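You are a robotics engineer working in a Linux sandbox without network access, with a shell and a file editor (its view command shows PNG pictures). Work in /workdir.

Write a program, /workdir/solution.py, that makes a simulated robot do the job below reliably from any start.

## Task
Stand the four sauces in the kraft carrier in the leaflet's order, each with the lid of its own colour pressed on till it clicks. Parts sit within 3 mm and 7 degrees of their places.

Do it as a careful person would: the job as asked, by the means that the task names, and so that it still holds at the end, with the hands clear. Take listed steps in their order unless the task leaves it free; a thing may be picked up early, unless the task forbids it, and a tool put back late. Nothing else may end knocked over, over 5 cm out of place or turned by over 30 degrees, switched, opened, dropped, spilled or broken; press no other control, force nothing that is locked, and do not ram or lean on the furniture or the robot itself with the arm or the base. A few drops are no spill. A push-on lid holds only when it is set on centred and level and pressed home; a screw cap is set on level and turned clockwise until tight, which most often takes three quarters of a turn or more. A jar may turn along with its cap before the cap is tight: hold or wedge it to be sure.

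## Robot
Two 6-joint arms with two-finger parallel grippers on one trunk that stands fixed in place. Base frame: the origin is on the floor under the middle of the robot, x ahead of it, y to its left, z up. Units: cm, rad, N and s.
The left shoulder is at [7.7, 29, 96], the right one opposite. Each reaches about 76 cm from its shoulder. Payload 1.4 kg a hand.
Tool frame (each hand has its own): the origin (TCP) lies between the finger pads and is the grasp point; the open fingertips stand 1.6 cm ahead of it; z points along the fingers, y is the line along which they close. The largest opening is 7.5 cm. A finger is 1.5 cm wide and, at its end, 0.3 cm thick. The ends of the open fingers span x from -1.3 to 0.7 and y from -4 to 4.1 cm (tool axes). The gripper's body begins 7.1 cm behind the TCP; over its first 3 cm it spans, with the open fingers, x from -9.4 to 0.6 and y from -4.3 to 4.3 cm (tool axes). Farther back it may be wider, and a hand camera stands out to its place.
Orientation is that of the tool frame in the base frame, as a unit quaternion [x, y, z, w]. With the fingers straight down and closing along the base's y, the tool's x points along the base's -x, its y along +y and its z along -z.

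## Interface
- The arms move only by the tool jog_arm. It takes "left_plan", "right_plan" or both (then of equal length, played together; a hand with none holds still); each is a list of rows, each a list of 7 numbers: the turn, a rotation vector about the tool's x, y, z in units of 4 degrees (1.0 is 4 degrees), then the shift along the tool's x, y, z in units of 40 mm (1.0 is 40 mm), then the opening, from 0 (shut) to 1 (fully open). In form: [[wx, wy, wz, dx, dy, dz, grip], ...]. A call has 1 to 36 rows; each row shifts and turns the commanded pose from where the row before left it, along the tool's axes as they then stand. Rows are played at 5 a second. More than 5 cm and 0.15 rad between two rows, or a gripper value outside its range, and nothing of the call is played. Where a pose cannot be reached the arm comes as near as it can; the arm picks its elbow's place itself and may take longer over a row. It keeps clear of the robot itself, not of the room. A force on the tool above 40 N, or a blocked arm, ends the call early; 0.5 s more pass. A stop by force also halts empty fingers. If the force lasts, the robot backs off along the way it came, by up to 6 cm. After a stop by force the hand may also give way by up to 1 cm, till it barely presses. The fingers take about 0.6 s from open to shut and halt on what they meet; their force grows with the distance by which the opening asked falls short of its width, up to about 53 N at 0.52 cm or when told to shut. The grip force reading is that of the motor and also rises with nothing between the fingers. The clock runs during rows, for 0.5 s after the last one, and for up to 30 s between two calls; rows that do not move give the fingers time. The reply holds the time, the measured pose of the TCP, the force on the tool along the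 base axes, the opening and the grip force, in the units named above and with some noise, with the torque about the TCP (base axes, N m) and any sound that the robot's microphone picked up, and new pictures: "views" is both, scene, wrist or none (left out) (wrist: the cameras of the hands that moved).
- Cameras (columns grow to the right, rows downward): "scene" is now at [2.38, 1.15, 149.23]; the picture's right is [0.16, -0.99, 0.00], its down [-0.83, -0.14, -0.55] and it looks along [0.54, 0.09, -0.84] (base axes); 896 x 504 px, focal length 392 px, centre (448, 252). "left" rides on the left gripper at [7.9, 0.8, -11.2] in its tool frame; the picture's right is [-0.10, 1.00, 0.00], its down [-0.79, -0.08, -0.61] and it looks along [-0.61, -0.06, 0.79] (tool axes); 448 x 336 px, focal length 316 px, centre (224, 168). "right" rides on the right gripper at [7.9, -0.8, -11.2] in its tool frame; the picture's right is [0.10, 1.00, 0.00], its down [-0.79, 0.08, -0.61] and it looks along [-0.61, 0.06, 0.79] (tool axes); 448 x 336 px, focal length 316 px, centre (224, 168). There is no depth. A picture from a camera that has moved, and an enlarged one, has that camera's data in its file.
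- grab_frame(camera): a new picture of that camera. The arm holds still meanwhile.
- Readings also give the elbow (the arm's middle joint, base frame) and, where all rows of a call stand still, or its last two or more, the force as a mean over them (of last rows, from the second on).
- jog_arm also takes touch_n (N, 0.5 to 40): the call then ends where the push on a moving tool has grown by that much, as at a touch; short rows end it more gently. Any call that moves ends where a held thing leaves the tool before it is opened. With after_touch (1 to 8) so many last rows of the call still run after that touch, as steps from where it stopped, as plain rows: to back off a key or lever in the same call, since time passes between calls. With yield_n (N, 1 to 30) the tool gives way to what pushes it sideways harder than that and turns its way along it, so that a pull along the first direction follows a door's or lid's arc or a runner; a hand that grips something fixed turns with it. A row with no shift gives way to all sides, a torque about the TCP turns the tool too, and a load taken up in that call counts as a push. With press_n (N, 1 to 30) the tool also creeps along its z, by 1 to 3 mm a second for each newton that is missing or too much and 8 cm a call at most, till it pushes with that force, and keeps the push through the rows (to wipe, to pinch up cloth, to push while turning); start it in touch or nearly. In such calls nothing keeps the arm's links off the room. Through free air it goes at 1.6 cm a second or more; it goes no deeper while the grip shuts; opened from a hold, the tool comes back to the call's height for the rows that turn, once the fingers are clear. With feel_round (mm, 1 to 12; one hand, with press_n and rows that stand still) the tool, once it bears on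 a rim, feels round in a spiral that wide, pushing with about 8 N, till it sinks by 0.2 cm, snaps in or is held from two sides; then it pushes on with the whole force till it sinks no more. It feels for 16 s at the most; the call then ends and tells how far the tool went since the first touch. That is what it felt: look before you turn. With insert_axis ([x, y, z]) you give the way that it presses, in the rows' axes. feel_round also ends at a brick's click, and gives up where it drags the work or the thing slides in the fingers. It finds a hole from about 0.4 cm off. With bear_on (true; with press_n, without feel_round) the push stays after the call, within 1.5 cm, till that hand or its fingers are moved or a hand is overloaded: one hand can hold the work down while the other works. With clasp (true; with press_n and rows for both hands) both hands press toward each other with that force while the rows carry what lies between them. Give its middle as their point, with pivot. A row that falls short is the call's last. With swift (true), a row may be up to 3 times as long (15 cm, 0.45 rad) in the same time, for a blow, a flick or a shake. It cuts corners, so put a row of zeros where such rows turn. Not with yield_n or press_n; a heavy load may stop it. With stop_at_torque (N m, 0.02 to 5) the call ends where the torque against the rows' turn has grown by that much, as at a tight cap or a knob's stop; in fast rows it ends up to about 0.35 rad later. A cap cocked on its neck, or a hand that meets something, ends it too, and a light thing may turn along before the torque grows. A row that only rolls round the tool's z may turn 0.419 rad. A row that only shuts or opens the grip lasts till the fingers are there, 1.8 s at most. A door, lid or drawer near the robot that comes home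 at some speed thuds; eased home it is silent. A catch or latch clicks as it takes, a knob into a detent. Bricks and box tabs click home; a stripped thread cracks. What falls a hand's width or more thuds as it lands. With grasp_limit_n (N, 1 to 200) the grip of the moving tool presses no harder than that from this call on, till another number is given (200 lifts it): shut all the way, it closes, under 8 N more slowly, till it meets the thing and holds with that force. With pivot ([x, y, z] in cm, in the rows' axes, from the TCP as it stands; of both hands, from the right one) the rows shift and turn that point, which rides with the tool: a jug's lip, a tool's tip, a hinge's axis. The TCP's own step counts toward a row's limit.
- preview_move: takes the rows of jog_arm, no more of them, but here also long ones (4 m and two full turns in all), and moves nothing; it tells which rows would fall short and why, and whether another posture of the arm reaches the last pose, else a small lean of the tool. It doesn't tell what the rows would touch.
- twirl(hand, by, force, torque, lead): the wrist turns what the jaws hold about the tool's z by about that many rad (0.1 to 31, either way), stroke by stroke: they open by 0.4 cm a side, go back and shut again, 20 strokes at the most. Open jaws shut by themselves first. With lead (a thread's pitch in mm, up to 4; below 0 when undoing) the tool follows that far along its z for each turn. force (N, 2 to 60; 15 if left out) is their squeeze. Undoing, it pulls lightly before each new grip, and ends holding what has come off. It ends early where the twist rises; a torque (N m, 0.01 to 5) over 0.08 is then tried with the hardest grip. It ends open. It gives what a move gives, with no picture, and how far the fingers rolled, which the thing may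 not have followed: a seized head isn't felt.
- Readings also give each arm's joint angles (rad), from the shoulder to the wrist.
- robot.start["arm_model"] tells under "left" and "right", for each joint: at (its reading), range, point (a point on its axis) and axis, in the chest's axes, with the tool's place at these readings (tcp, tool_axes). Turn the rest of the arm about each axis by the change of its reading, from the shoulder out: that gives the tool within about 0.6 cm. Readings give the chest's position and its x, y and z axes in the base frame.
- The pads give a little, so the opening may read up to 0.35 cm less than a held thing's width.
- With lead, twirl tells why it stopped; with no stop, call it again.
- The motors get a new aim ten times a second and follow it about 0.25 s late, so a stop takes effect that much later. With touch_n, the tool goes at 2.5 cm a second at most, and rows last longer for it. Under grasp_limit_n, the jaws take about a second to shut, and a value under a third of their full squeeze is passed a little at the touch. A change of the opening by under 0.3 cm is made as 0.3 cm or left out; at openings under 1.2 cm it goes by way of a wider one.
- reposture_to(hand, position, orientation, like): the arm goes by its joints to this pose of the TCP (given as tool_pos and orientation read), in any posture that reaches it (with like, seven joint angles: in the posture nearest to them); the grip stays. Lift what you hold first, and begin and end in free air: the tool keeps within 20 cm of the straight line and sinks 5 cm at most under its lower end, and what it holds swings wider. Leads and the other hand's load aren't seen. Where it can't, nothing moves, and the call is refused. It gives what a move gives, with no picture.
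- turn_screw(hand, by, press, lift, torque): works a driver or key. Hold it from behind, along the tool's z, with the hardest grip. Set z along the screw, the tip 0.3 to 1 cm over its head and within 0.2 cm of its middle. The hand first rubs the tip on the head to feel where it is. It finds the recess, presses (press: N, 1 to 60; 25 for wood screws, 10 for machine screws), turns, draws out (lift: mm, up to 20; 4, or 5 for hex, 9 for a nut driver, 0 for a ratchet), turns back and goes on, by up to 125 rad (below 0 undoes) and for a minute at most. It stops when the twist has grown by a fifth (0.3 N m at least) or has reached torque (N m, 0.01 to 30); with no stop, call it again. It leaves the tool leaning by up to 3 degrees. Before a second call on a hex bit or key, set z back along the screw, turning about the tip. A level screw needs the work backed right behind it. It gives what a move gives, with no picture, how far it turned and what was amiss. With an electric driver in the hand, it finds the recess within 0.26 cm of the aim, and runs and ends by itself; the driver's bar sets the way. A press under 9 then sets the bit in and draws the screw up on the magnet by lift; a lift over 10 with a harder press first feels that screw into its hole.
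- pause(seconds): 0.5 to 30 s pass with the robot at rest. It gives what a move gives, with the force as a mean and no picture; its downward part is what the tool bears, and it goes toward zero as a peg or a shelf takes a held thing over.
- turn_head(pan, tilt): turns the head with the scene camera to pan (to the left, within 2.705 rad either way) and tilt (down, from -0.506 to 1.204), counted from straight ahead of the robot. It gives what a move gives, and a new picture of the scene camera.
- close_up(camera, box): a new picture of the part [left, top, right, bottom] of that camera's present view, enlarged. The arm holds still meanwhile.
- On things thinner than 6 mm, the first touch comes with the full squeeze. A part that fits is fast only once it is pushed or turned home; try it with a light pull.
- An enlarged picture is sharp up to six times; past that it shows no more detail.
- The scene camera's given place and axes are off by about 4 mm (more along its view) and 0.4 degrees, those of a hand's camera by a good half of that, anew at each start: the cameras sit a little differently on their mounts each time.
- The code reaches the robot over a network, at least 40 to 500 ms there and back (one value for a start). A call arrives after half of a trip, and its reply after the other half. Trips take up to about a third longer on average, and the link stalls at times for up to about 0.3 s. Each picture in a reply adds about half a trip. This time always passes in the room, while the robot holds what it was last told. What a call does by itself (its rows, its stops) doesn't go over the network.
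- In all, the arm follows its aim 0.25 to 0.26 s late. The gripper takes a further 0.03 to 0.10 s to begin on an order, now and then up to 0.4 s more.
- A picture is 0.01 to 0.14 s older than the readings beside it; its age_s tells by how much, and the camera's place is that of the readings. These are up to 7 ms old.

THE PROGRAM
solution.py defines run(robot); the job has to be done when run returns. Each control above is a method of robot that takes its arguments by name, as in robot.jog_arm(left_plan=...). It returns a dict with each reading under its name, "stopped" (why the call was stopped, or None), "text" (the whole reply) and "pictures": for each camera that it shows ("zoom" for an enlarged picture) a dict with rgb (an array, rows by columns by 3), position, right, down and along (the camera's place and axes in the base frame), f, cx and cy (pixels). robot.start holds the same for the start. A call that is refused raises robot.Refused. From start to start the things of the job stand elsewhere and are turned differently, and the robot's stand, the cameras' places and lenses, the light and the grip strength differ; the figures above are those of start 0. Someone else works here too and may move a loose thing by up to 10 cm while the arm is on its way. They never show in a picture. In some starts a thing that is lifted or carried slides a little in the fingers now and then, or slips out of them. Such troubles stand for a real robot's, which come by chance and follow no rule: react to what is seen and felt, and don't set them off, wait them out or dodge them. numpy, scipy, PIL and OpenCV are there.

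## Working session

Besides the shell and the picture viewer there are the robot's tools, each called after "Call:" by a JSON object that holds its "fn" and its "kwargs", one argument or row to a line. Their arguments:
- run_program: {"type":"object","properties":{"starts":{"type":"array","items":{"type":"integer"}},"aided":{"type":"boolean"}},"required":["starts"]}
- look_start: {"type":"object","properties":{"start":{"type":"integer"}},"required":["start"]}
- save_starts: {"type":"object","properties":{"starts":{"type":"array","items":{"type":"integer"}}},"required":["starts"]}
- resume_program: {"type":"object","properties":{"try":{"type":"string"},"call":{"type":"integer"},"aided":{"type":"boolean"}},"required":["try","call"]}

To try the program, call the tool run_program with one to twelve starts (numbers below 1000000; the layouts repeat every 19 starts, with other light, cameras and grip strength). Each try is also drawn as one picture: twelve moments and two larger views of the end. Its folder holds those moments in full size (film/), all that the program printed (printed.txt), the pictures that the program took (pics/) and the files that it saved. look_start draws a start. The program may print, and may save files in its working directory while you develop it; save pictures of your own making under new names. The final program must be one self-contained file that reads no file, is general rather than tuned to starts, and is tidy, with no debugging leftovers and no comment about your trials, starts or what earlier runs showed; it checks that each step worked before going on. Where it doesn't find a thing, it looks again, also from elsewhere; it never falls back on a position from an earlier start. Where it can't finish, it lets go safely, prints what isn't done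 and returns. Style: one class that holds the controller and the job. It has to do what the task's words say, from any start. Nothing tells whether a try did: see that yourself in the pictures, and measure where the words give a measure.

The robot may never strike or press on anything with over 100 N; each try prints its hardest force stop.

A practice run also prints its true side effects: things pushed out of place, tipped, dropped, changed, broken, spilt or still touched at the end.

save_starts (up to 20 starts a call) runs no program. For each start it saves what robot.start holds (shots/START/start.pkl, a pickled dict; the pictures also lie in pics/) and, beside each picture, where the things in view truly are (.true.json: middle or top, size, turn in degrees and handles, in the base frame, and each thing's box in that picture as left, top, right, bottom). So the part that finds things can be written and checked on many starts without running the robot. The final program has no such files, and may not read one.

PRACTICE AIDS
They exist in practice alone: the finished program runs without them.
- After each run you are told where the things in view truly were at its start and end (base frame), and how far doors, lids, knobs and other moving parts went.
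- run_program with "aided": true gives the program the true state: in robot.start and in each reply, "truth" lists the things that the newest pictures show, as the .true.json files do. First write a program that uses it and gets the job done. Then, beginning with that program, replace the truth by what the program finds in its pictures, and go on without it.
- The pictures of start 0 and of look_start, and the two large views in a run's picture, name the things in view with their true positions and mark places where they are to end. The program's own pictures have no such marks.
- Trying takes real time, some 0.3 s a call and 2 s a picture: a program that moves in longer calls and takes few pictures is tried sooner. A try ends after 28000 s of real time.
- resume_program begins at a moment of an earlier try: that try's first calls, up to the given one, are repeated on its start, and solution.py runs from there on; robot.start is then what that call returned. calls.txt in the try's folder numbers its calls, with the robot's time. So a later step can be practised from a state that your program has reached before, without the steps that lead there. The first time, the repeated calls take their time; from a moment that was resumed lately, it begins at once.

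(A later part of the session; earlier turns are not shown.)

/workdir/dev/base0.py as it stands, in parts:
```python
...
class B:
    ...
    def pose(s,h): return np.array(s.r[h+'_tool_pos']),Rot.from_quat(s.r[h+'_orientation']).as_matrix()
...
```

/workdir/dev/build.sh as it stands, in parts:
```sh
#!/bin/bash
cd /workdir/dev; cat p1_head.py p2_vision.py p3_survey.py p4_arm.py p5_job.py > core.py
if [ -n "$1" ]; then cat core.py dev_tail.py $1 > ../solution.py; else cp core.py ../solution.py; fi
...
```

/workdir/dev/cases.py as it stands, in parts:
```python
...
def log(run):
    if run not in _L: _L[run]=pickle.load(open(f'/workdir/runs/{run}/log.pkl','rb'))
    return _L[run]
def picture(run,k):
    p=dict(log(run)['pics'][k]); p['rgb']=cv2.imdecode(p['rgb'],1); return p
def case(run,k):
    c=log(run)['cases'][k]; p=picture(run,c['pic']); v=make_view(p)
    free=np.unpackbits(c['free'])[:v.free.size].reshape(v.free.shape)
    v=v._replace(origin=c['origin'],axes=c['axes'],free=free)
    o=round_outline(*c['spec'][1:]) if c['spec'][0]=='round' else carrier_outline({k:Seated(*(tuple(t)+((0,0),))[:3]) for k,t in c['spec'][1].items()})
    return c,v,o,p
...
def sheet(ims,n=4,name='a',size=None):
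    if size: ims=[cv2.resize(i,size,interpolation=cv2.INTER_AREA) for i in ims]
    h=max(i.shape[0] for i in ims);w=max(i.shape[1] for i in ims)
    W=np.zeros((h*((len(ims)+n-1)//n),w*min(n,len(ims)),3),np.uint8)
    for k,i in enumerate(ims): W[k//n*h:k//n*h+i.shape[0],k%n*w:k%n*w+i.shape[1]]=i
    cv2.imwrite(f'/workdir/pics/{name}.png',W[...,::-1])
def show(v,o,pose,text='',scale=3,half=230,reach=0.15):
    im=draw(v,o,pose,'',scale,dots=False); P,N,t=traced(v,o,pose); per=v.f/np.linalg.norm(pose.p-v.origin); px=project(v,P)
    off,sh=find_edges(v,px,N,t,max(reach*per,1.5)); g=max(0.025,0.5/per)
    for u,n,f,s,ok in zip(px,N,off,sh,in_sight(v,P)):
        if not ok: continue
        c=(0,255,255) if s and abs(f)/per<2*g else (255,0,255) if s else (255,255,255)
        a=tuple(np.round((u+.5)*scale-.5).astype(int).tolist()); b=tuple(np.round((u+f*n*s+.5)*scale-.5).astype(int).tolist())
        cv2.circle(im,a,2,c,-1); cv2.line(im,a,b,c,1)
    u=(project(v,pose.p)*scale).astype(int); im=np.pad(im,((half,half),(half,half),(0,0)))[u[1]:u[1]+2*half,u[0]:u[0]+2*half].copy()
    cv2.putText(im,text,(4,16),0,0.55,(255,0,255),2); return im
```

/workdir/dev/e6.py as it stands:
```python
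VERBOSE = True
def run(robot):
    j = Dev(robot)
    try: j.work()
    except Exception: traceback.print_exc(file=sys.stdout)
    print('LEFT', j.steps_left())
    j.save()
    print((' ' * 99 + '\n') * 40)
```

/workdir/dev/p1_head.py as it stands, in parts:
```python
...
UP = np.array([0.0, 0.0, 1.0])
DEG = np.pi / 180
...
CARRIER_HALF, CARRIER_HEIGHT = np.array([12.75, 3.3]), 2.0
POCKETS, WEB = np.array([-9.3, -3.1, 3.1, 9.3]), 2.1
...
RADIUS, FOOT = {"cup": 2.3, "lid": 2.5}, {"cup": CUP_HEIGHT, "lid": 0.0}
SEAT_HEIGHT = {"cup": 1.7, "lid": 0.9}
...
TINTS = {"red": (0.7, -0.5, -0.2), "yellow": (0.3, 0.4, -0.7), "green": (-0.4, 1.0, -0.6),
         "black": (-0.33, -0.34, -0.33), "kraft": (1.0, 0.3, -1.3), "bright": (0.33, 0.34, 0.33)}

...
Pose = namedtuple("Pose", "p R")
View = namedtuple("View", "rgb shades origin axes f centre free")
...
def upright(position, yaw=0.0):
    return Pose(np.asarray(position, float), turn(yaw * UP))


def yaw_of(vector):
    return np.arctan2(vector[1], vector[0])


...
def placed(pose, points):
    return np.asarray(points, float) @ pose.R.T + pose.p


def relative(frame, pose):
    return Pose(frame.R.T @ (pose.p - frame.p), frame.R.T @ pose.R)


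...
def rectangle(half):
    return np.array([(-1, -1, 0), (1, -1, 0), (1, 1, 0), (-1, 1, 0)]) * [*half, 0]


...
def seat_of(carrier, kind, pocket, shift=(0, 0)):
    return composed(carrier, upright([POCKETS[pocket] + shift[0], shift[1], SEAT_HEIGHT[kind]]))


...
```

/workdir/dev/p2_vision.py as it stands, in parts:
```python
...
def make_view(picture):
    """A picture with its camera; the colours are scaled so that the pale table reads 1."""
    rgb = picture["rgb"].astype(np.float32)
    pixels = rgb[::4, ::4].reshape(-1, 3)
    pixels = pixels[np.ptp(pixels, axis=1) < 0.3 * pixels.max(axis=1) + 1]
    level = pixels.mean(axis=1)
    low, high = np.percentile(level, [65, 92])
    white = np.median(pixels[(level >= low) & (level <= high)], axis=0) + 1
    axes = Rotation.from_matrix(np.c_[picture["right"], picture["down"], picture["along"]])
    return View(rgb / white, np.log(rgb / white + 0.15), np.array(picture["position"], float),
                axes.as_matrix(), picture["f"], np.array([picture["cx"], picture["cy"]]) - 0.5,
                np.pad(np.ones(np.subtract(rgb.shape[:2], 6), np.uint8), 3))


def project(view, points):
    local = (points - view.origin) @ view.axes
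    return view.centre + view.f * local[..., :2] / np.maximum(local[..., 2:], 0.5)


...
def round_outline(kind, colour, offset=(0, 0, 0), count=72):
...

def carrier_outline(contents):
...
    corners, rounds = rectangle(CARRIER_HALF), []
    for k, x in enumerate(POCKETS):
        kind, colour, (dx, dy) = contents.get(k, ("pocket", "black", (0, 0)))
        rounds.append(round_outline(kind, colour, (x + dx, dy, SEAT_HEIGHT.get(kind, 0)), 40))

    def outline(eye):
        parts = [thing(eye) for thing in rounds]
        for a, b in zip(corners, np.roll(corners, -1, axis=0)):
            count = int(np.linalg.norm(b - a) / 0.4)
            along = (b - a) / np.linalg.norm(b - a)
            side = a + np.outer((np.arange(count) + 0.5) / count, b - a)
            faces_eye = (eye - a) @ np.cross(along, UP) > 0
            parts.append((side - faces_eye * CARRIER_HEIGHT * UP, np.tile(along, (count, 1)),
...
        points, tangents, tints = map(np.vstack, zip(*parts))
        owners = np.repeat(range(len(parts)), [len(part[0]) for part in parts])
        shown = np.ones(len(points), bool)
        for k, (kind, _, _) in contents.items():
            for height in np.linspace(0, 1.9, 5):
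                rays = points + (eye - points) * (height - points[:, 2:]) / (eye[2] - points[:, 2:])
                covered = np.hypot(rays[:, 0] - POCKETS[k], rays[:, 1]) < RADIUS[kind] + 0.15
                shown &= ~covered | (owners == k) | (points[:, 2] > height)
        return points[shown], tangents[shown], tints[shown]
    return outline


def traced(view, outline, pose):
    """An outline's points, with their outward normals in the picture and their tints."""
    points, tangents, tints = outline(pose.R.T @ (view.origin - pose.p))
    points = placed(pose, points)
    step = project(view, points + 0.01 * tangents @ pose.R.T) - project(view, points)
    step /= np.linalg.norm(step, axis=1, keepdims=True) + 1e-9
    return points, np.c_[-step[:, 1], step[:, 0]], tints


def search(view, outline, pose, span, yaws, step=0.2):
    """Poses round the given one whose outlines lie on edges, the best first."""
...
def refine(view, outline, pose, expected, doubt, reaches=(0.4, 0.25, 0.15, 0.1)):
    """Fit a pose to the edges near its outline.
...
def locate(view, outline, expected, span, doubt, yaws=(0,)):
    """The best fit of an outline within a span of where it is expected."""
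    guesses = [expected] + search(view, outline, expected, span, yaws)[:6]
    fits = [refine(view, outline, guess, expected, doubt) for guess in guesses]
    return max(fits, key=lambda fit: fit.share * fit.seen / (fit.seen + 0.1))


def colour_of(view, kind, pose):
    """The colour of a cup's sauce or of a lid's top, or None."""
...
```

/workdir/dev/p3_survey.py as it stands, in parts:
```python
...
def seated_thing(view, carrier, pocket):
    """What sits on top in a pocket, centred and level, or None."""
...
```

View /workdir/pics/a.png

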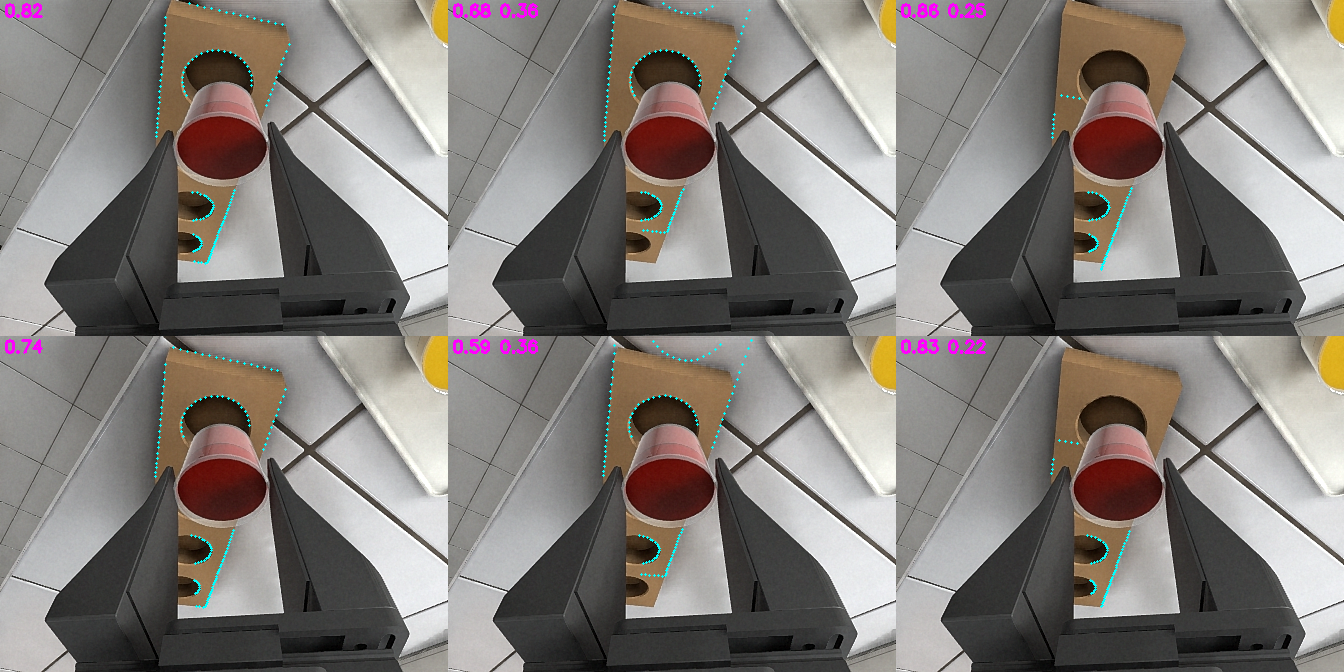

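```bash
cd /workdir/dev && cat > t28.py <<'EOF'
# when did things on the trays move
from cases import *
import sys
for run in sys.argv[1:]:
    last={}
    for p in log(run)['pics']:
        for n,t in p['T'].items():
            if 'tray' in n or 'carrier' in n:
                c=np.array(t['centre'])
                if n in last and np.linalg.norm(c-last[n][0])>0.25: print(run,'call',last[n][1],'-',p['call'],n,c-last[n][0])
                last[n]=(c,p['call'])
EOF
python3 t28.py 012_start2 012_start8 012_start9 012_start3 012_start4 011_start1 011_start13
```

```text
012_start2 call 15 - 22 kraft cup carrier [-6.1 -1.2  0. ]
012_start2 call 174 - 176 grey lid tray [ 0.2 -0.3  0. ]
012_start2 call 241 - 243 grey lid tray [ 0.4 -0.5  0. ]
012_start8 call 19 - 26 kraft cup carrier [-2.9 -3.   0. ]
012_start8 call 245 - 247 grey lid tray [0.5 0.1 0. ]
012_start8 call 247 - 249 grey lid tray [0.  0.5 0. ]
012_start9 call 15 - 21 kraft cup carrier [-0.5  8.   0. ]
012_start3 call 18 - 25 kraft cup carrier [-2.8 -0.3  0. ]
012_start3 call 50 - 54 kraft cup carrier [0.4 0.2 0. ]
012_start4 call 15 - 22 kraft cup carrier [-5.9 -4.7  0. ]
011_start1 call 15 - 22 kraft cup carrier [-6.6 -0.3  0. ]
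011_start13 call 16 - 22 kraft cup carrier [-19.   -3.1   0. ]
011_start13 call 190 - 203 kraft cup carrier [0.3 0.4 0. ]
```

```bash
cd /workdir/runs && grep -B14 -A8 "sight_thing c247" 012_start8/printed.txt | cut -c1-150; echo; grep -B12 -A6 "sight_thing c176" 012_start2/printed.txt | cut -c1-150
```

```text
SURVEY c236 t=407 [39.88 -1.98 78.  ] -168 0:rl(0.06,0.00) 1:yl(-0.05,0.07) 2:gl(0.07,0.02) 3:bc(-0.03,-0.01) ['bl']
   TRUE carrier [39.0, -1.7, 77.0] -168.0 0 red_cup 0.08,-0.09,z78.0 t0 | yellow_cup -0.06,0.06,z78.0 t0 | green_cup 0.08,0.04,z78.0 t0 | black_cup -0
PLAN lid right lean 10 [0, 0] [ 38.13 -21.96  76.59] [30.81 -3.94 78.9 ]
   drive 237 dq [ 2 -2 -5  3  0  8] dp [0.08 0.14 0.17]
 [198] sight_thing c238 share 0.65 seen 0.94 dp [-0.72  0.45 -1.11] dw [ 3.18  1.78 -0.  ]
   drive 239 dq [10 -1  3 -5  0 12] dp [-0.06  0.37 -0.02]
 [199] sight_thing c240 share 0.82 seen 1.00 dp [ 0.24  0.22 -0.03] dw [ 0.03  0.21 -0.  ]
   drive 241 dq [ 0  1  2 -4  1 -2] dp [ 0.   -0.03 -0.08]
   nudge 1 [-0.3   0.16  2.7 ] -> [ 0.   -0.03  2.63]
   drive 242 dq [  3 -20   2  22   5   5] dp [-0.25 -0.01  0.6 ]
 [200] sight_thing c243 share 0.80 seen 1.00 dp [0.   0.03 0.05] dw [-0.12  0.43  0.  ]
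   drive 244 dq [  2 -18   1   9   4   4] dp [0.03 0.04 0.53]
 [201] sight_thing c245 share 0.83 seen 1.00 dp [ 0.31  0.07 -0.04] dw [ 0.22  0.   -0.  ]
   drive 246 dq [  4 -12 -11  17   7   6] dp [0.22 0.09 0.58]
 [202] sight_thing c247 share 0.80 seen 1.00 dp [0.42 0.08 0.01] dw [-0.06  0.06  0.  ]
   grip right 0 28 -> 4.89 28.9
 [203] slid c249 share 0.81 seen 1.00 dp [ 0.   -0.   -0.05] dw [-0.5  -0.26  0.  ]
   drive 250 dq [ -1 -10  -1  -4   0   0] dp [0.26 0.03 0.35]
   drive 251 dq [ 4  2 -4 -3 -3  1] dp [-0.01  0.26  0.02]
 [204] slid c252 share 0.63 seen 1.00 dp [-0.05 -0.07  0.09] dw [-1.56  2.05  0.  ]
 [205] slid c252 share 0.41 seen 1.00 dp [-0.24 -0.28  0.14] dw [-2.37  4.13  0.01]
 [206] slid c252 share 0.65 seen 1.00 dp [-0.08 -0.11  0.15] dw [ 6.47 -5.55 -0.  ]
 [207] slid c252 share 0.55 seen 1.00 dp [ 0.06  0.07 -0.11] dw [-16.31  15.82   0.02]
```

```bash
cd /workdir/runs && for d in 012_start2 012_start3 012_start4 012_start8 012_start9 011_start0 011_start1 011_start7 011_start13; do echo "== $d"; python3 - $d <<'EOF'
import sys,re
L=open(sys.argv[1]+'/printed.txt').read().split('\n'); out=[]
for i,l in enumerate(L):
    if re.search(r'grip \w+ 0 28',l):
        j=i
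        while 'nudge' not in L[j]: j-=1
        k=j
        while 'PLAN' not in L[k]: k-=1
        zs=[]
        for a,b in zip(L[j+1:i:2],L[j+2:i:2]):
            f=lambda s:[float(x) for x in re.search(r'dp \[([^\]]*)\]',s).group(1).split()]
            zs.append(round(f(a)[2]-f(b)[2],2))
        out.append(f"{L[k].split()[2][0]}{L[k].split()[4]} {zs}")
print('  '.join(out))
EOF
done
```

```text
== 012_start2
r10 [0.39, 0.4, 0.38]  r10 [0.43, 0.42, 0.4]  r10 [0.25]  r15 [0.45, 0.41, 0.42]  r15 [0.45, 0.45, 0.46]
== 012_start3
r10 [0.22]  r10 [0.06]  r10 [0.08]  r10 [-0.04]
== 012_start4
r15 [0.13]  r10 [0.16, 0.13]  r10 [0.33, 0.19]  r10 [0.23]
== 012_start8
r15 [0.58, 0.54, 0.54]  r10 [0.57, 0.57, 0.57]  r10 [0.58, 0.57, 0.57]  r10 [0.55, 0.57, 0.57]
== 012_start9
r10 [-0.12]  r10 [-0.01]  r10 [-0.05, 0.26, 0.01]  r10 [0.0]
== 011_start0
r20 [0.4, 0.42, 0.42]  r10 [0.45, 0.41, 0.4]  r15 [0.42, 0.44, 0.44]  r10 [0.4, 0.38, 0.39]
== 011_start1
r20 [0.17]  r10 [0.17]  r10 [0.12]
== 011_start7
r15 [0.3]  r10 [0.24]  r10 [0.17]  r10 [0.37, 0.31]
== 011_start13
r15 [0.01]  r10 [-0.11, -0.11]  r20 [-0.02, 0.02, 0.02]  r10 [0.01]
```

```bash
cd /workdir/runs && grep -B14 -A22 "press False" 012_start2/printed.txt | grep -v "slid c" | cut -c1-170; echo; grep -B4 -A4 "Trouble" 012_start3/printed.txt 012_start4/printed.txt | grep -v drive | cut -c1-200
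```

```text
 [193] sight_carrier c248 share 0.55 seen 0.18 dp [-0.35 -0.08 -0.02] dw [-0.3  -1.29  0.86]
 [194] sight_carrier c248 share 0.64 seen 0.19 dp [-0.16  0.27 -0.52] dw [ 1.04 -3.74 -1.04]
   off [ 0.27 -0.16  1.28] lean 4.0 F [-1.5, 0.2, 2.8]
   drive 249 dq [0 2 1 3 1 0] dp [-0.09 -0.1  -0.16]
   drive 250 dq [-1  6  0  6  2  0] dp [-0.15 -0.2  -0.32]
   drive 251 dq [ 0  0  0 10  4  0] dp [-0.15 -0.19 -0.01]
   drive 252 dq [-1  0  0  9  2  0] dp [-0.15 -0.19 -0.01]
   drive 253 dq [ 0  1  0 10  4  0] dp [-0.16 -0.19 -0.05]
   drive 254 dq [-1  0  0 10  2  0] dp [-0.16 -0.18 -0.01]
   drive 255 dq [ 0  4 -9 10  3  0] dp [-0.04 -0.1  -0.01]
   nudge 7 [ 0.27 -0.16  1.28] -> [-0.05 -0.12  0.76]
   drive 256 dq [  1  -4 -13  15  -2   3] dp [-0.04  0.1   0.51]
 [195] sight_carrier c257 share 0.60 seen 0.21 dp [0.71 0.63 0.18] dw [ 0.07 -0.26 -0.06]
   off [-0.73 -0.51  0.48] lean 0.3 F [7.3, 4.9, -0.7]
   press False [(6, 4, 2), (6, 5, 5), (1, 0, 6), (2, 0, 10), (2, 3, 12), (1, 0, 16), (1, 1, 15), (0, -1, 19), (1, 0, 21), (-2, -3, 23), (-3, -2, -2)]
   drive 269 dq [  0   7 -19   7   1  -1] dp [0.2  0.12 0.15]
   SLID [-0.34 -0.04 -0.05] [  1.8  -24.37  -0.94]
 [201] sight_carrier c270 share 0.65 seen 0.22 dp [ 0.02 -0.14 -0.16] dw [-0.64  0.95 -0.61]
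   off [0.38 0.47 4.11] lean 25.9 F [-9.9, -6.7, -1.0]
Trouble: a pose is out of reach
   drive 271 dq [-6 -1  2 -2  1 -3] dp [-0.08  0.14 -0.02]
   drive 272 dq [ 1  2 -4  6  9  4] dp [-0.03 -0.1   0.04]
   drive 273 dq [ -1  -7 -10  24   0   2] dp [-0.09 -0.05  0.59]
   grip right 6.16 None -> 6.16 0.1
   drive 275 dq [ 0 -9  7 -7 -1 -2] dp [0.05 0.01 0.13]
   drive 276 dq [  4 -21  -3   3  -3   7] dp [0.02 0.19 0.49]
 [202] find_carrier c278 share 0.62 seen 1.00 dp [-0.03  0.08  0.59] dw [-0.02 -0.05  0.2 ]
SURVEY c280 t=434 [39.2   1.59 78.  ] -3 0:rl(0.03,-0.08) 1:yl(0.04,-0.09) 2:gl(-0.07,0.04) 3:bc(0.05,0.04) ['bl']
   TRUE carrier [38.9, 2.1, 77.0] -3.0 0 red_cup -0.21,-0.10,z78.0 t0 | yellow_cup -0.20,-0.07,z78.0 t0 | green_cup -0.10,0.06,z78.0 t0 | black_cup 0.11,-0.01,z78.0 t0 | 
PLAN lid right lean 15 [0, 0] [ 40.84 -23.89  76.55] [48.54  1.08 78.9 ]
   drive 281 dq [ 3  5 -4 13  8  5] dp [-0.22 -0.05 -0.09]
 [207] sight_thing c282 share 0.77 seen 1.00 dp [-0.23 -0.03 -0.84] dw [ 1.05 -0.01  0.  ]

012_start3/printed.txt- [175] find_carrier c252 share 0.66 seen 1.00 dp [-0.09  0.03  0.23] dw [ 0.01 -0.04  0.03]
012_start3/printed.txt-SURVEY c253 t=386 [ 37.55 -10.04  78.  ] -149 0:rl(0.00,0.01) 1:yl(0.02,0.01) 3:bl(0.08,0.06) []
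012_start3/printed.txt-   TRUE carrier [37.7, -10.4, 77.0] 31.0 0 red_cup -0.06,0.05,z78.0 t0 | yellow_cup -0.10,-0.05,z78.0 t0 | green_cup -0.04,0.02,z78.0 t0 | black_cup -0.08,-0.08,z78.0 t0 | red_l
012_start3/printed.txt:Trouble: the green cup is not to be seen
012_start3/printed.txt- [178] find_carrier c257 share 0.66 seen 1.00 dp [-0.16 -0.03  0.1 ] dw [ 0.02 -0.01  0.  ]
012_start3/printed.txt-SURVEY c257 t=392 [ 37.44 -10.09  78.  ] -149 0:rl(-0.01,0.01) 1:yl(0.01,0.02) 2:gl(-0.02,-0.04) 3:bl(0.08,0.07) []
--
012_start4/printed.txt-   TRUE carrier [38.0, 0.0, 77.0] -152.0 0 red_cup -0.09,0.01,z78.0 t0 | yellow_cup -0.03,0.08,z78.0 t0
012_start4/printed.txt-PLAN cup left lean 10 [0, 45] [36.37 37.44 79.87] [35.25 -2.33 79.7 ]
012_start4/printed.txt- [88] sight_thing c80 share 0.00 seen 1.00 dp [0. 0. 0.] dw [0. 0. 0.]
012_start4/printed.txt:Trouble: the green cup is not where it was
012_start4/printed.txt- [89] find_carrier c84 share 0.81 seen 1.00 dp [ 0.31 -0.05  0.04] dw [-0.02  0.01 -0.02]
012_start4/printed.txt-SURVEY c86 t=128 [38.32 -0.92 78.  ] -152 0:rc(-0.01,0.06) 1:yc(0.04,0.08) ['bc', 'bl', 'gc', 'gl', 'rl', 'yl']
```

```bash
cd /workdir/runs && for d in 012_start2 012_start3 012_start4 012_start8 012_start9; do echo "== $d"; python3 - $d <<'EOF'
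import sys,re
L=open(sys.argv[1]+'/printed.txt').read().split('\n')
for i,l in enumerate(L):
    if l.startswith('   press'):
        j=i
        while not L[j].startswith('   off'): j-=1
        k=j
        while 'nudge' not in L[k]: k-=1
        print(L[k].split('->')[1],L[j][6:36],l.split()[1],[int(x) for x in re.findall(r'(-?\d+)\)',l)])
EOF
done
```

```text
== 012_start2
 [-0.02 -0.04  0.89]  [-0.08 -0.11  0.25] lean 0.5  True [8, 12, 14, 6]
 [-0.02 -0.04  1.42]  [-0.07 -0.04  0.21] lean 0.8  True [6, 9, 11, 17, 6]
 [ 0.04 -0.02  1.41]  [ 0.25 -0.06  0.52] lean 1.8  True [4, 6, 8, 12, 15, 2]
 [-0.05 -0.12  0.76]  [-0.73 -0.51  0.48] lean 0.3  False [2, 5, 6, 10, 12, 16, 15, 19, 21, 23, -2]
 [-0.   -0.02  0.82]  [ 0.16 -0.09  0.03] lean 0.6  True [3, 4, 5, 6, 12, 14, 17, 0]
== 012_start3
 [-0.02  0.03  0.99]  [0.07 0.   0.13] lean 0.5 F [ True [1, 3, 6, 9, 10, 13, 0]
 [0.04 0.02 1.21]  [0.05 0.05 0.13] lean 0.3 F [ True [2, 5, 7, 9, 10, 15, 17, -1]
 [ 0.02 -0.02  0.8 ]  [-0.04 -0.03  0.14] lean 0.8  True [8, 10, 12, 15, 8]
 [-0.03 -0.03  1.02]  [-0.06 -0.06  0.15] lean 0.8  True [7, 9, 12, 16, 7]
== 012_start4
 [-0.03 -0.01  0.99]  [-0.07  0.08  0.14] lean 0.7  True [2, 4, 7, 8, 10, -1]
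 [0.03 0.01 1.56]  [0.07 0.   0.3 ] lean 0.2 F [ True [6, 8, 12, 15, 5]
 [-0.01  0.03  1.47]  [0.1  0.03 0.77] lean 0.8 F [ True [7, 9, 12, 15, 17, 7]
 [0.03 0.05 1.11]  [-0.02  0.03  0.2 ] lean 0.4  True [2, 6, 8, 9, 12, 16, 3]
== 012_start8
 [-0.01 -0.04  1.33]  [0.14 0.1  0.54] lean 0.8 F [ True [1, 3, 8, 8, 11, 14, -1]
 [-0.13 -0.1   1.2 ]  [0.15 0.34 0.87] lean 1.8 F [ True [5, 8, 12, 15, 15, 2]
 [-0.04 -0.09  0.9 ]  [-0.03  0.22  0.33] lean 0.4  True [5, 8, 10, 14, 16, 6]
 [0.02 0.01 1.31]  [0.01 0.11 0.21] lean 0.2 F [ True [7, 7, 12, 14, 17, 7]
== 012_start9
 [ 0.04 -0.01  0.88]  [0.04 0.05 0.2 ] lean 0.2 F [ True [6, 9, 12, 14, 17, 8]
 [-0.04 -0.16  1.37]  [-0.04 -0.02  0.1 ] lean 0.5  True [5, 7, 12, 15, 17, 5]
 [-0.02 -0.01  1.34]  [ 0.05 -0.    0.27] lean 0.2  True [3, 5, 8, 11, 13, 1]
 [0.03 0.01 1.33]  [0.28 0.02 0.75] lean 0.5 F [ True [7, 10, 13, 13, 4]
```

```bash
cd /workdir/dev && grep -E "sight_carrier c24[0-9]" ../runs/012_start2/printed.txt | cut -c1-120; cat > t29.py <<'EOF'
from cases import *
ims=[]
run='012_start2'
for k,c in enumerate(log(run)['cases']):
    if c['who']=='sight_carrier' and 185<k<196:
        c,v,o,p=case(run,k); f=Pose(*c['fit'][0]); im=show(v,o,f,'%d %.2f'%(k,c['fit'][1]),1.3,900); ys,xs=np.nonzero(im[30:].sum(axis=2)); ims.append(im[30+ys.min():30+ys.max(),xs.min():xs.max()].copy())
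c,v,o,p=case('012_start3',175); ims.append(show(v,o,Pose(*c['fit'][0]),'',1.3,250))
sheet(ims[-6:],3)
EOF
python3 t29.py
```

```text
 [191] sight_carrier c246 share 0.81 seen 0.22 dp [-0.17  0.02  0.78] dw [ 0.52 -0.57 -1.01]
 [192] sight_carrier c246 share 0.84 seen 0.22 dp [-0.34 -0.31  1.27] dw [0.54 1.11 0.44]
 [193] sight_carrier c248 share 0.55 seen 0.18 dp [-0.35 -0.08 -0.02] dw [-0.3  -1.29  0.86]
 [194] sight_carrier c248 share 0.64 seen 0.19 dp [-0.16  0.27 -0.52] dw [ 1.04 -3.74 -1.04]Traceback (most recent call last):
  File "/workdir/dev/t29.py", line 6, in <module>
    c,v,o,p=case(run,k); f=Pose(*c['fit'][0]); im=show(v,o,f,'%d %.2f'%(k,c['fit'][1]),1.3,900); ys,xs=np.nonzero(im[30:].sum(axis=2)); ims.append(im[30+ys.min():30+ys.max(),xs.min():xs.max()].copy())
                                                  ~~~~^^^^^^^^^^^^^^^^^^^^^^^^^^^^^^^^^^^^^^^^^
  File "/workdir/dev/cases.py", line 38, in show
    cv2.putText(im,text,(4,16),0,0.55,(255,0,255),2); return im
    ~~~~~~~~~~~^^^^^^^^^^^^^^^^^^^^^^^^^^^^^^^^^^^^^
cv2.error: OpenCV(4.12.0) :-1: error: (-5:Bad argument) in function 'putText'
> Overload resolution failed:
>  - Layout of the output array img is incompatible with cv::Mat
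>  - Expected Ptr<cv::UMat> for argument 'img'
```

View /workdir/pics/a.png

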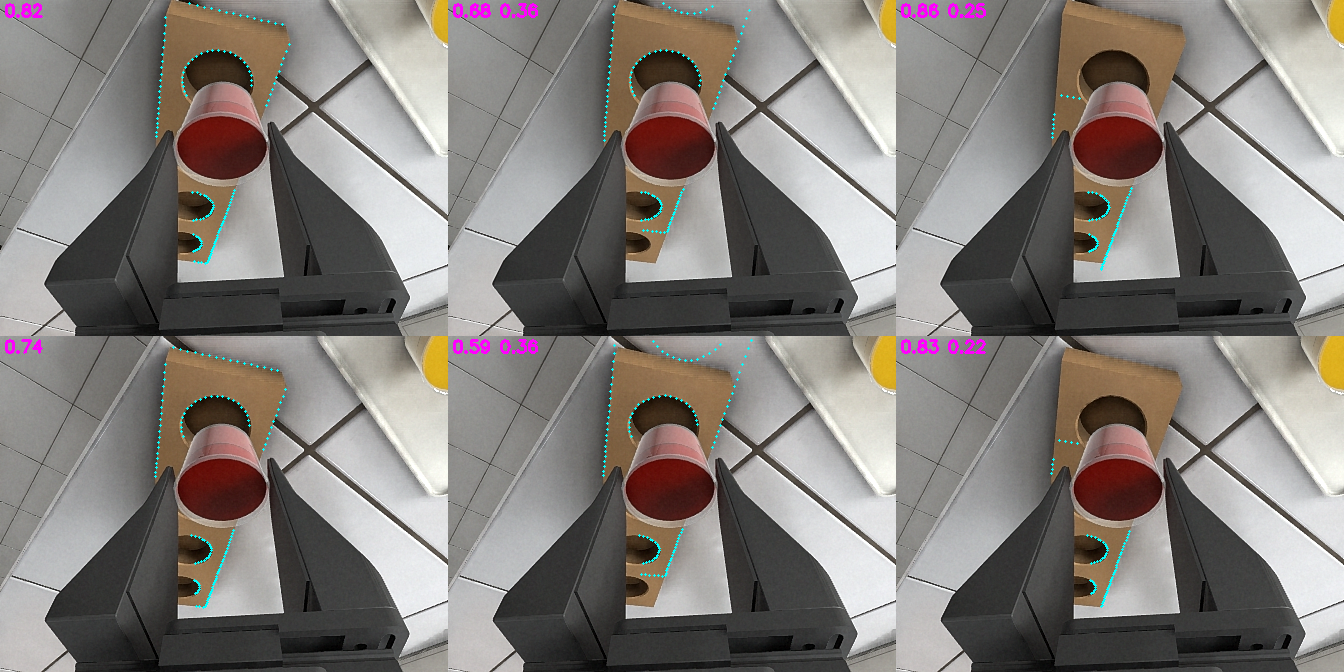

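```bash
cd /workdir/dev && python3 - <<'EOF'
s=open('cases.py').read()
s=s.replace("    u=(project(v,pose.p)*scale).astype(int); im=np.pad(","    im[cv2.resize(cv2.morphologyEx(v.free,cv2.MORPH_GRADIENT,np.ones((2,2))),im.shape[1::-1])>0]=(60,60,255)\n    u=(project(v,pose.p)*scale).astype(int)\n    if half: im=np.pad(")
open('cases.py','w').write(s)
EOF
cat > t29.py <<'EOF'
from cases import *
ims=[]
run='012_start2'
for k in (192,193,194,195,201):
    c,v,o,p=case(run,k); f=Pose(*c['fit'][0]); ims.append(show(v,o,f,'%d %.2f'%(k,c['fit'][1]),1.3,0))
c,v,o,p=case('012_start3',175); ims.append(show(v,o,Pose(*c['fit'][0]),'',1.3,218))
sheet(ims,3)
EOF
python3 t29.py
```

```text
(no output)
```

View /workdir/pics/a.png

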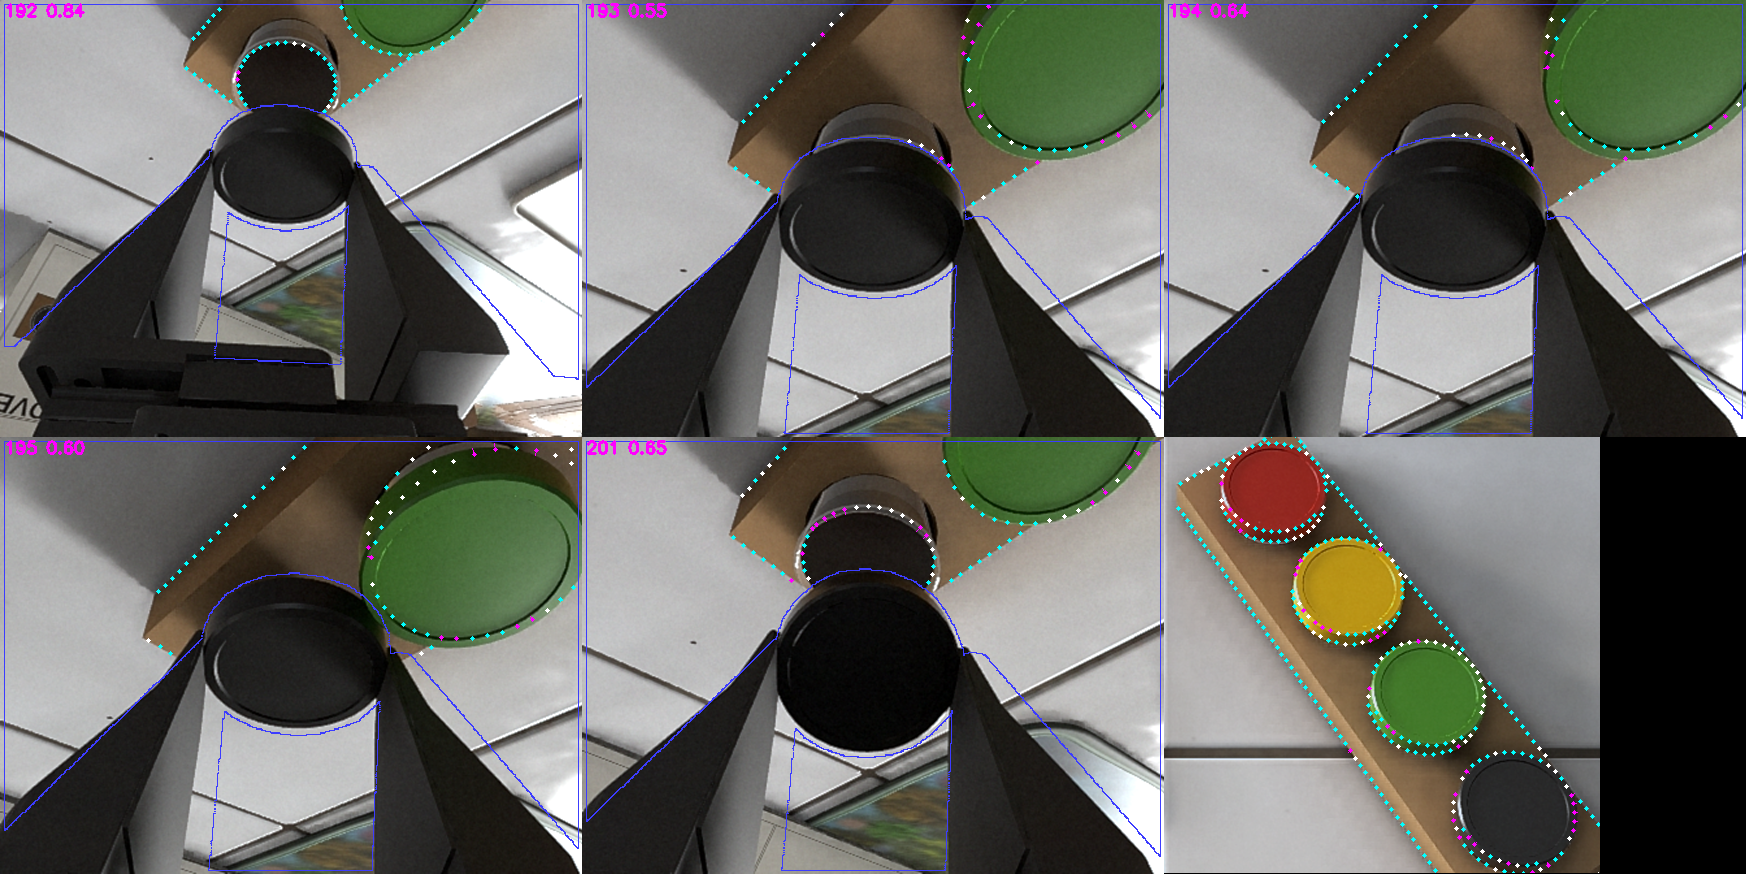

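```bash
cd /workdir/dev && cp core.py core_prev.py && python3 - <<'EOF'
def sub(f,a,b):
    s=open(f).read(); assert s.count(a)==1,(f,a,s.count(a)); open(f,'w').write(s.replace(a,b))
sub('p2_vision.py','''    return View(rgb / white, np.log(rgb / white + 0.15), np.array(picture["position"], float),
''','''    shades = cv2.medianBlur(np.log(rgb / white + 0.15), 5)
    return View(rgb / white, shades, np.array(picture["position"], float),
''')
s=open('p2_vision.py').read()
a=s.index('def carrier_outline'); b=s.index('def traced')
s=s[:a]+'''def carrier_outline(contents):
    """The carrier with what it holds, given as {pocket: Seated}."""
    corners = rectangle(CARRIER_HALF)
    rounds = [round_outline(kind, colour, (POCKETS[k] + dx, dy, SEAT_HEIGHT[kind]), 40)
              for k, (kind, colour, (dx, dy)) in contents.items()]
    rounds += [round_outline("pocket", "no kraft" if k in contents else "black", (x, 0, 0), 40)
               for k, x in enumerate(POCKETS)]

    def outline(eye):
        parts = [thing(eye) for thing in rounds]
        for a, b in zip(corners, np.roll(corners, -1, axis=0)):
            count = int(np.linalg.norm(b - a) / 0.4)
            along = (b - a) / np.linalg.norm(b - a)
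            side = a + np.outer((np.arange(count) + 0.5) / count, b - a)
            faces_eye = (eye - a) @ np.cross(along, UP) > 0
            parts.append((side - faces_eye * CARRIER_HEIGHT * UP, np.tile(along, (count, 1)),
                          np.tile((*TINTS["kraft"], 0), (count, 1))))
        points, tangents, tints = map(np.vstack, zip(*parts))
        owners = np.repeat(range(len(parts)), [len(part[0]) for part in parts])
        shown = np.ones(len(points), bool)
        for owner, (k, (kind, _, _)) in enumerate(contents.items()):
            for height in (0.6, 1.0, 1.4, 1.9):
                rays = points + (eye - points) * (height - points[:, 2:]) / (eye[2] - points[:, 2:])
                covered = np.hypot(rays[:, 0] - POCKETS[k], rays[:, 1]) < RADIUS[kind] + 0.15
                shown &= ~covered | (owners == owner) | (points[:, 2] > height)
        return points[shown], tangents[shown], tints[shown]
    return outline


'''+s[b:]
open('p2_vision.py','w').write(s)
sub('p1_head.py','"bright": (0.33, 0.34, 0.33)}','\n         "no kraft": (-1.0, -0.3, 1.3), "bright": (0.33, 0.34, 0.33)}')
EOF
./build.sh e6.py; cat > t30.py <<'EOF'
from cases import *
import sys, core, core_prev as old
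rows=[];ims=[]
for run in sys.argv[1:]:
  L=log(run)['cases']
  for k,c in enumerate(L):
    if c['who']!='sight_carrier' or c['span']>1 or len(c['spec'][1])<4 or (k+1<len(L) and L[k+1]['who']=='sight_carrier' and L[k+1]['pic']==c['pic'] and c['fit'][1]<0.5): continue
    c,v,o,p=case(run,k); e=Pose(*c['expected']); F=Pose(*c['fit'][0])
    f=refine(v,o,F,e,c['doubt'],(0.15,0.1)); 
    cam=v.origin+v.axes[:,2]*16; q=relative(F,upright(cam)).p
    rows.append((c['fit'][1],f.share,c['fit'][2],f.seen,np.linalg.norm(placed(f.pose,q)-cam)))
A=np.array(rows); print(len(A),'old share,new share,old seen,new seen,shift\n',np.percentile(A,[0,10,50,90,100],axis=0))
for k in (193,195):
    c,v,o,p=case('012_start2',k); e=Pose(*c['expected']); f=locate(v,o,e,0.5,c['doubt']); print(f.share,f.pose.p-e.p); ims.append(show(v,o,f.pose,'%d %.2f'%(k,f.share),1.3,0))
sheet(ims,3)
EOF
python3 t30.py 012_start2 012_start3 012_start4 012_start8 012_start9;  cp ../pics/a.png ../pics/b.png; python3 t13.py 011_start0 011_start1 012_start3 012_start2 012_start8 012_start9 | grep -v "carrier 0.[01]" | tail
```

```text
63 old share,new share,old seen,new seen,shift
 [[0.53 0.44 0.16 0.18 0.01]
 [0.65 0.58 0.18 0.2  0.01]
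 [0.79 0.81 0.3  0.31 0.03]
 [0.92 0.93 0.43 0.45 0.09]
 [0.98 0.98 0.65 0.68 0.23]]
0.9333333333333333 [-0.06  0.14  0.03]
0.5692307692307692 [0.72 0.7  0.2 ]
012_start9 151 3 true ('cup', 'black') got Seated(kind='cup', colour='black', shift=(np.float64(0.08274972512344879), np.float64(-0.056148512010574844))) ('0.90', array([ 0.06, -0.08,  0.01]), 'black') carrier 0.75
012_start9 166 0 true ('lid', 'red') got Seated(kind='lid', colour='red', shift=(np.float64(-0.07979660563175307), np.float64(0.024828012589500157))) ('0.83', array([-0.07,  0.05,  0.01]), 'red') carrier 0.69
012_start9 166 1 true ('lid', 'yellow') got Seated(kind='lid', colour='yellow', shift=(np.float64(-0.02837379219084098), np.float64(-0.04919087999757508))) ('0.84', array([-0.05, -0.04,  0.04]), 'yellow') carrier 0.69
012_start9 166 2 true ('lid', 'green') got Seated(kind='lid', colour='green', shift=(np.float64(0.032140962750454555), np.float64(0.0642282736665022))) ('0.76', array([0.04, 0.05, 0.03]), 'green') carrier 0.69
012_start9 166 3 true ('cup', 'black') got Seated(kind='cup', colour='black', shift=(np.float64(0.07704941871828422), np.float64(-0.05668201433168566))) ('0.96', array([ 0.05, -0.08,  0.01]), 'black') carrier 0.69
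012_start9 177 0 true ('lid', 'red') got Seated(kind='lid', colour='red', shift=(np.float64(-0.06418511538650529), np.float64(0.024704688758416336))) ('0.79', array([-0.05,  0.04, -0.01]), 'red') carrier 0.68
012_start9 177 1 true ('lid', 'yellow') got Seated(kind='lid', colour='yellow', shift=(np.float64(-0.010618291766290821), np.float64(-0.04609513636534958))) ('0.75', array([-0.04, -0.04,  0.04]), 'yellow') carrier 0.68
012_start9 177 2 true ('lid', 'green') got Seated(kind='lid', colour='green', shift=(np.float64(0.05085789225251392), np.float64(0.06114645537764986))) ('0.74', array([0.05, 0.04, 0.03]), 'green') carrier 0.68
012_start9 177 3 true ('lid', 'black') got Seated(kind='lid', colour='black', shift=(np.float64(0.012564121063807141), np.float64(0.03776596131421407))) ('0.66', array([0.02, 0.03, 0.02]), 'black') carrier 0.68
172 [0.46 0.6  0.7  0.83 0.93]
```

View /workdir/pics/b.png

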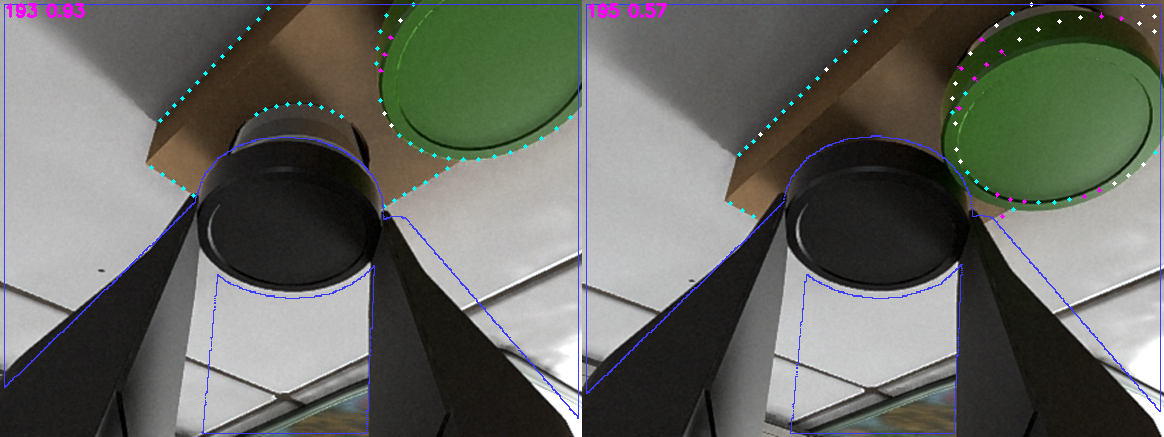

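```bash
cd /workdir/dev && cat > t13.py <<'EOF'
# seated things in head views versus truth
from cases import *
import sys
ims=[];S={}
for run in sys.argv[1:]:
  for k,c in enumerate(log(run)['cases']):
    if c['who']!='find_carrier' or c['fit'][1]<0.5: continue
    c,v,o,p=case(run,k); e=Pose(*c['expected']); f=refine(v,o,Pose(*c['fit'][0]),e,c['doubt']); S.setdefault('carrier',[]).append(f.share)
    ray=f.pose.p-v.origin; err=ray*(78-f.pose.p[2])/ray[2]; v=v._replace(origin=v.origin+err); C=upright(f.pose.p+err,yaw_of(f.pose.R[:,0]))
    T=p['T']; tc=T['kraft cup carrier']; off=np.array(tc['centre'])-C.p
    for j in range(4):
        s=seat_of(C,'cup',j).p+off; tr=None
        for n,t in sorted(T.items(),key=lambda x:x[1]['centre'][2]):
            if 'sauce' in n and np.hypot(*(np.array(t['centre'])-s)[:2])<1 and t['centre'][2]<80: tr=('lid' if 'lid' in n else 'cup',n.split()[0]); tt=t
        got=seated_thing(v,C,j)
        for kind in RADIUS:
            st=seat_of(C,kind,j); col=colour_of(v,kind,st)
            if not col: continue
            ff=refine(v,round_outline(kind,col),st,st,(0.3,0.05,DEG,0.001)); S.setdefault(f'{tr and tr[0]} as {kind}',[]).append(ff.share*(np.linalg.norm(ff.pose.p-st.p)<0.3))
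            if tr and tr[0]==kind and ff.share<0.55: ims.append(show(v,round_outline(kind,col),ff.pose,'%.2f'%ff.share,3,200))
        if got and tr: S.setdefault('shift err',[]).append(np.linalg.norm((np.array(tt['centre'])-off-seat_of(C,'cup',j,got.shift).p)[:2]))
        if (got and got[:2])!=tr: print(run,k,j,'true',tr,'got',got and got[:2])
for k,L in sorted(S.items()): print(k,len(L),np.percentile(L,[0,5,50,95,100]))
if ims: sheet(ims[:8],4)
EOF
python3 t13.py 011_start0 011_start1 011_start7 011_start13 012_start3 012_start2 012_start8 012_start9 012_start4
```

```text
carrier 96 [0.54 0.61 0.72 0.84 0.88]
cup as cup 149 [0.62 0.74 0.9  0.97 1.  ]
cup as lid 149 [0.   0.   0.21 0.32 0.35]
lid as cup 103 [0.   0.   0.   0.23 0.28]
lid as lid 103 [0.45 0.54 0.68 0.82 0.87]
shift err 252 [0.01 0.02 0.07 0.12 0.18]
```

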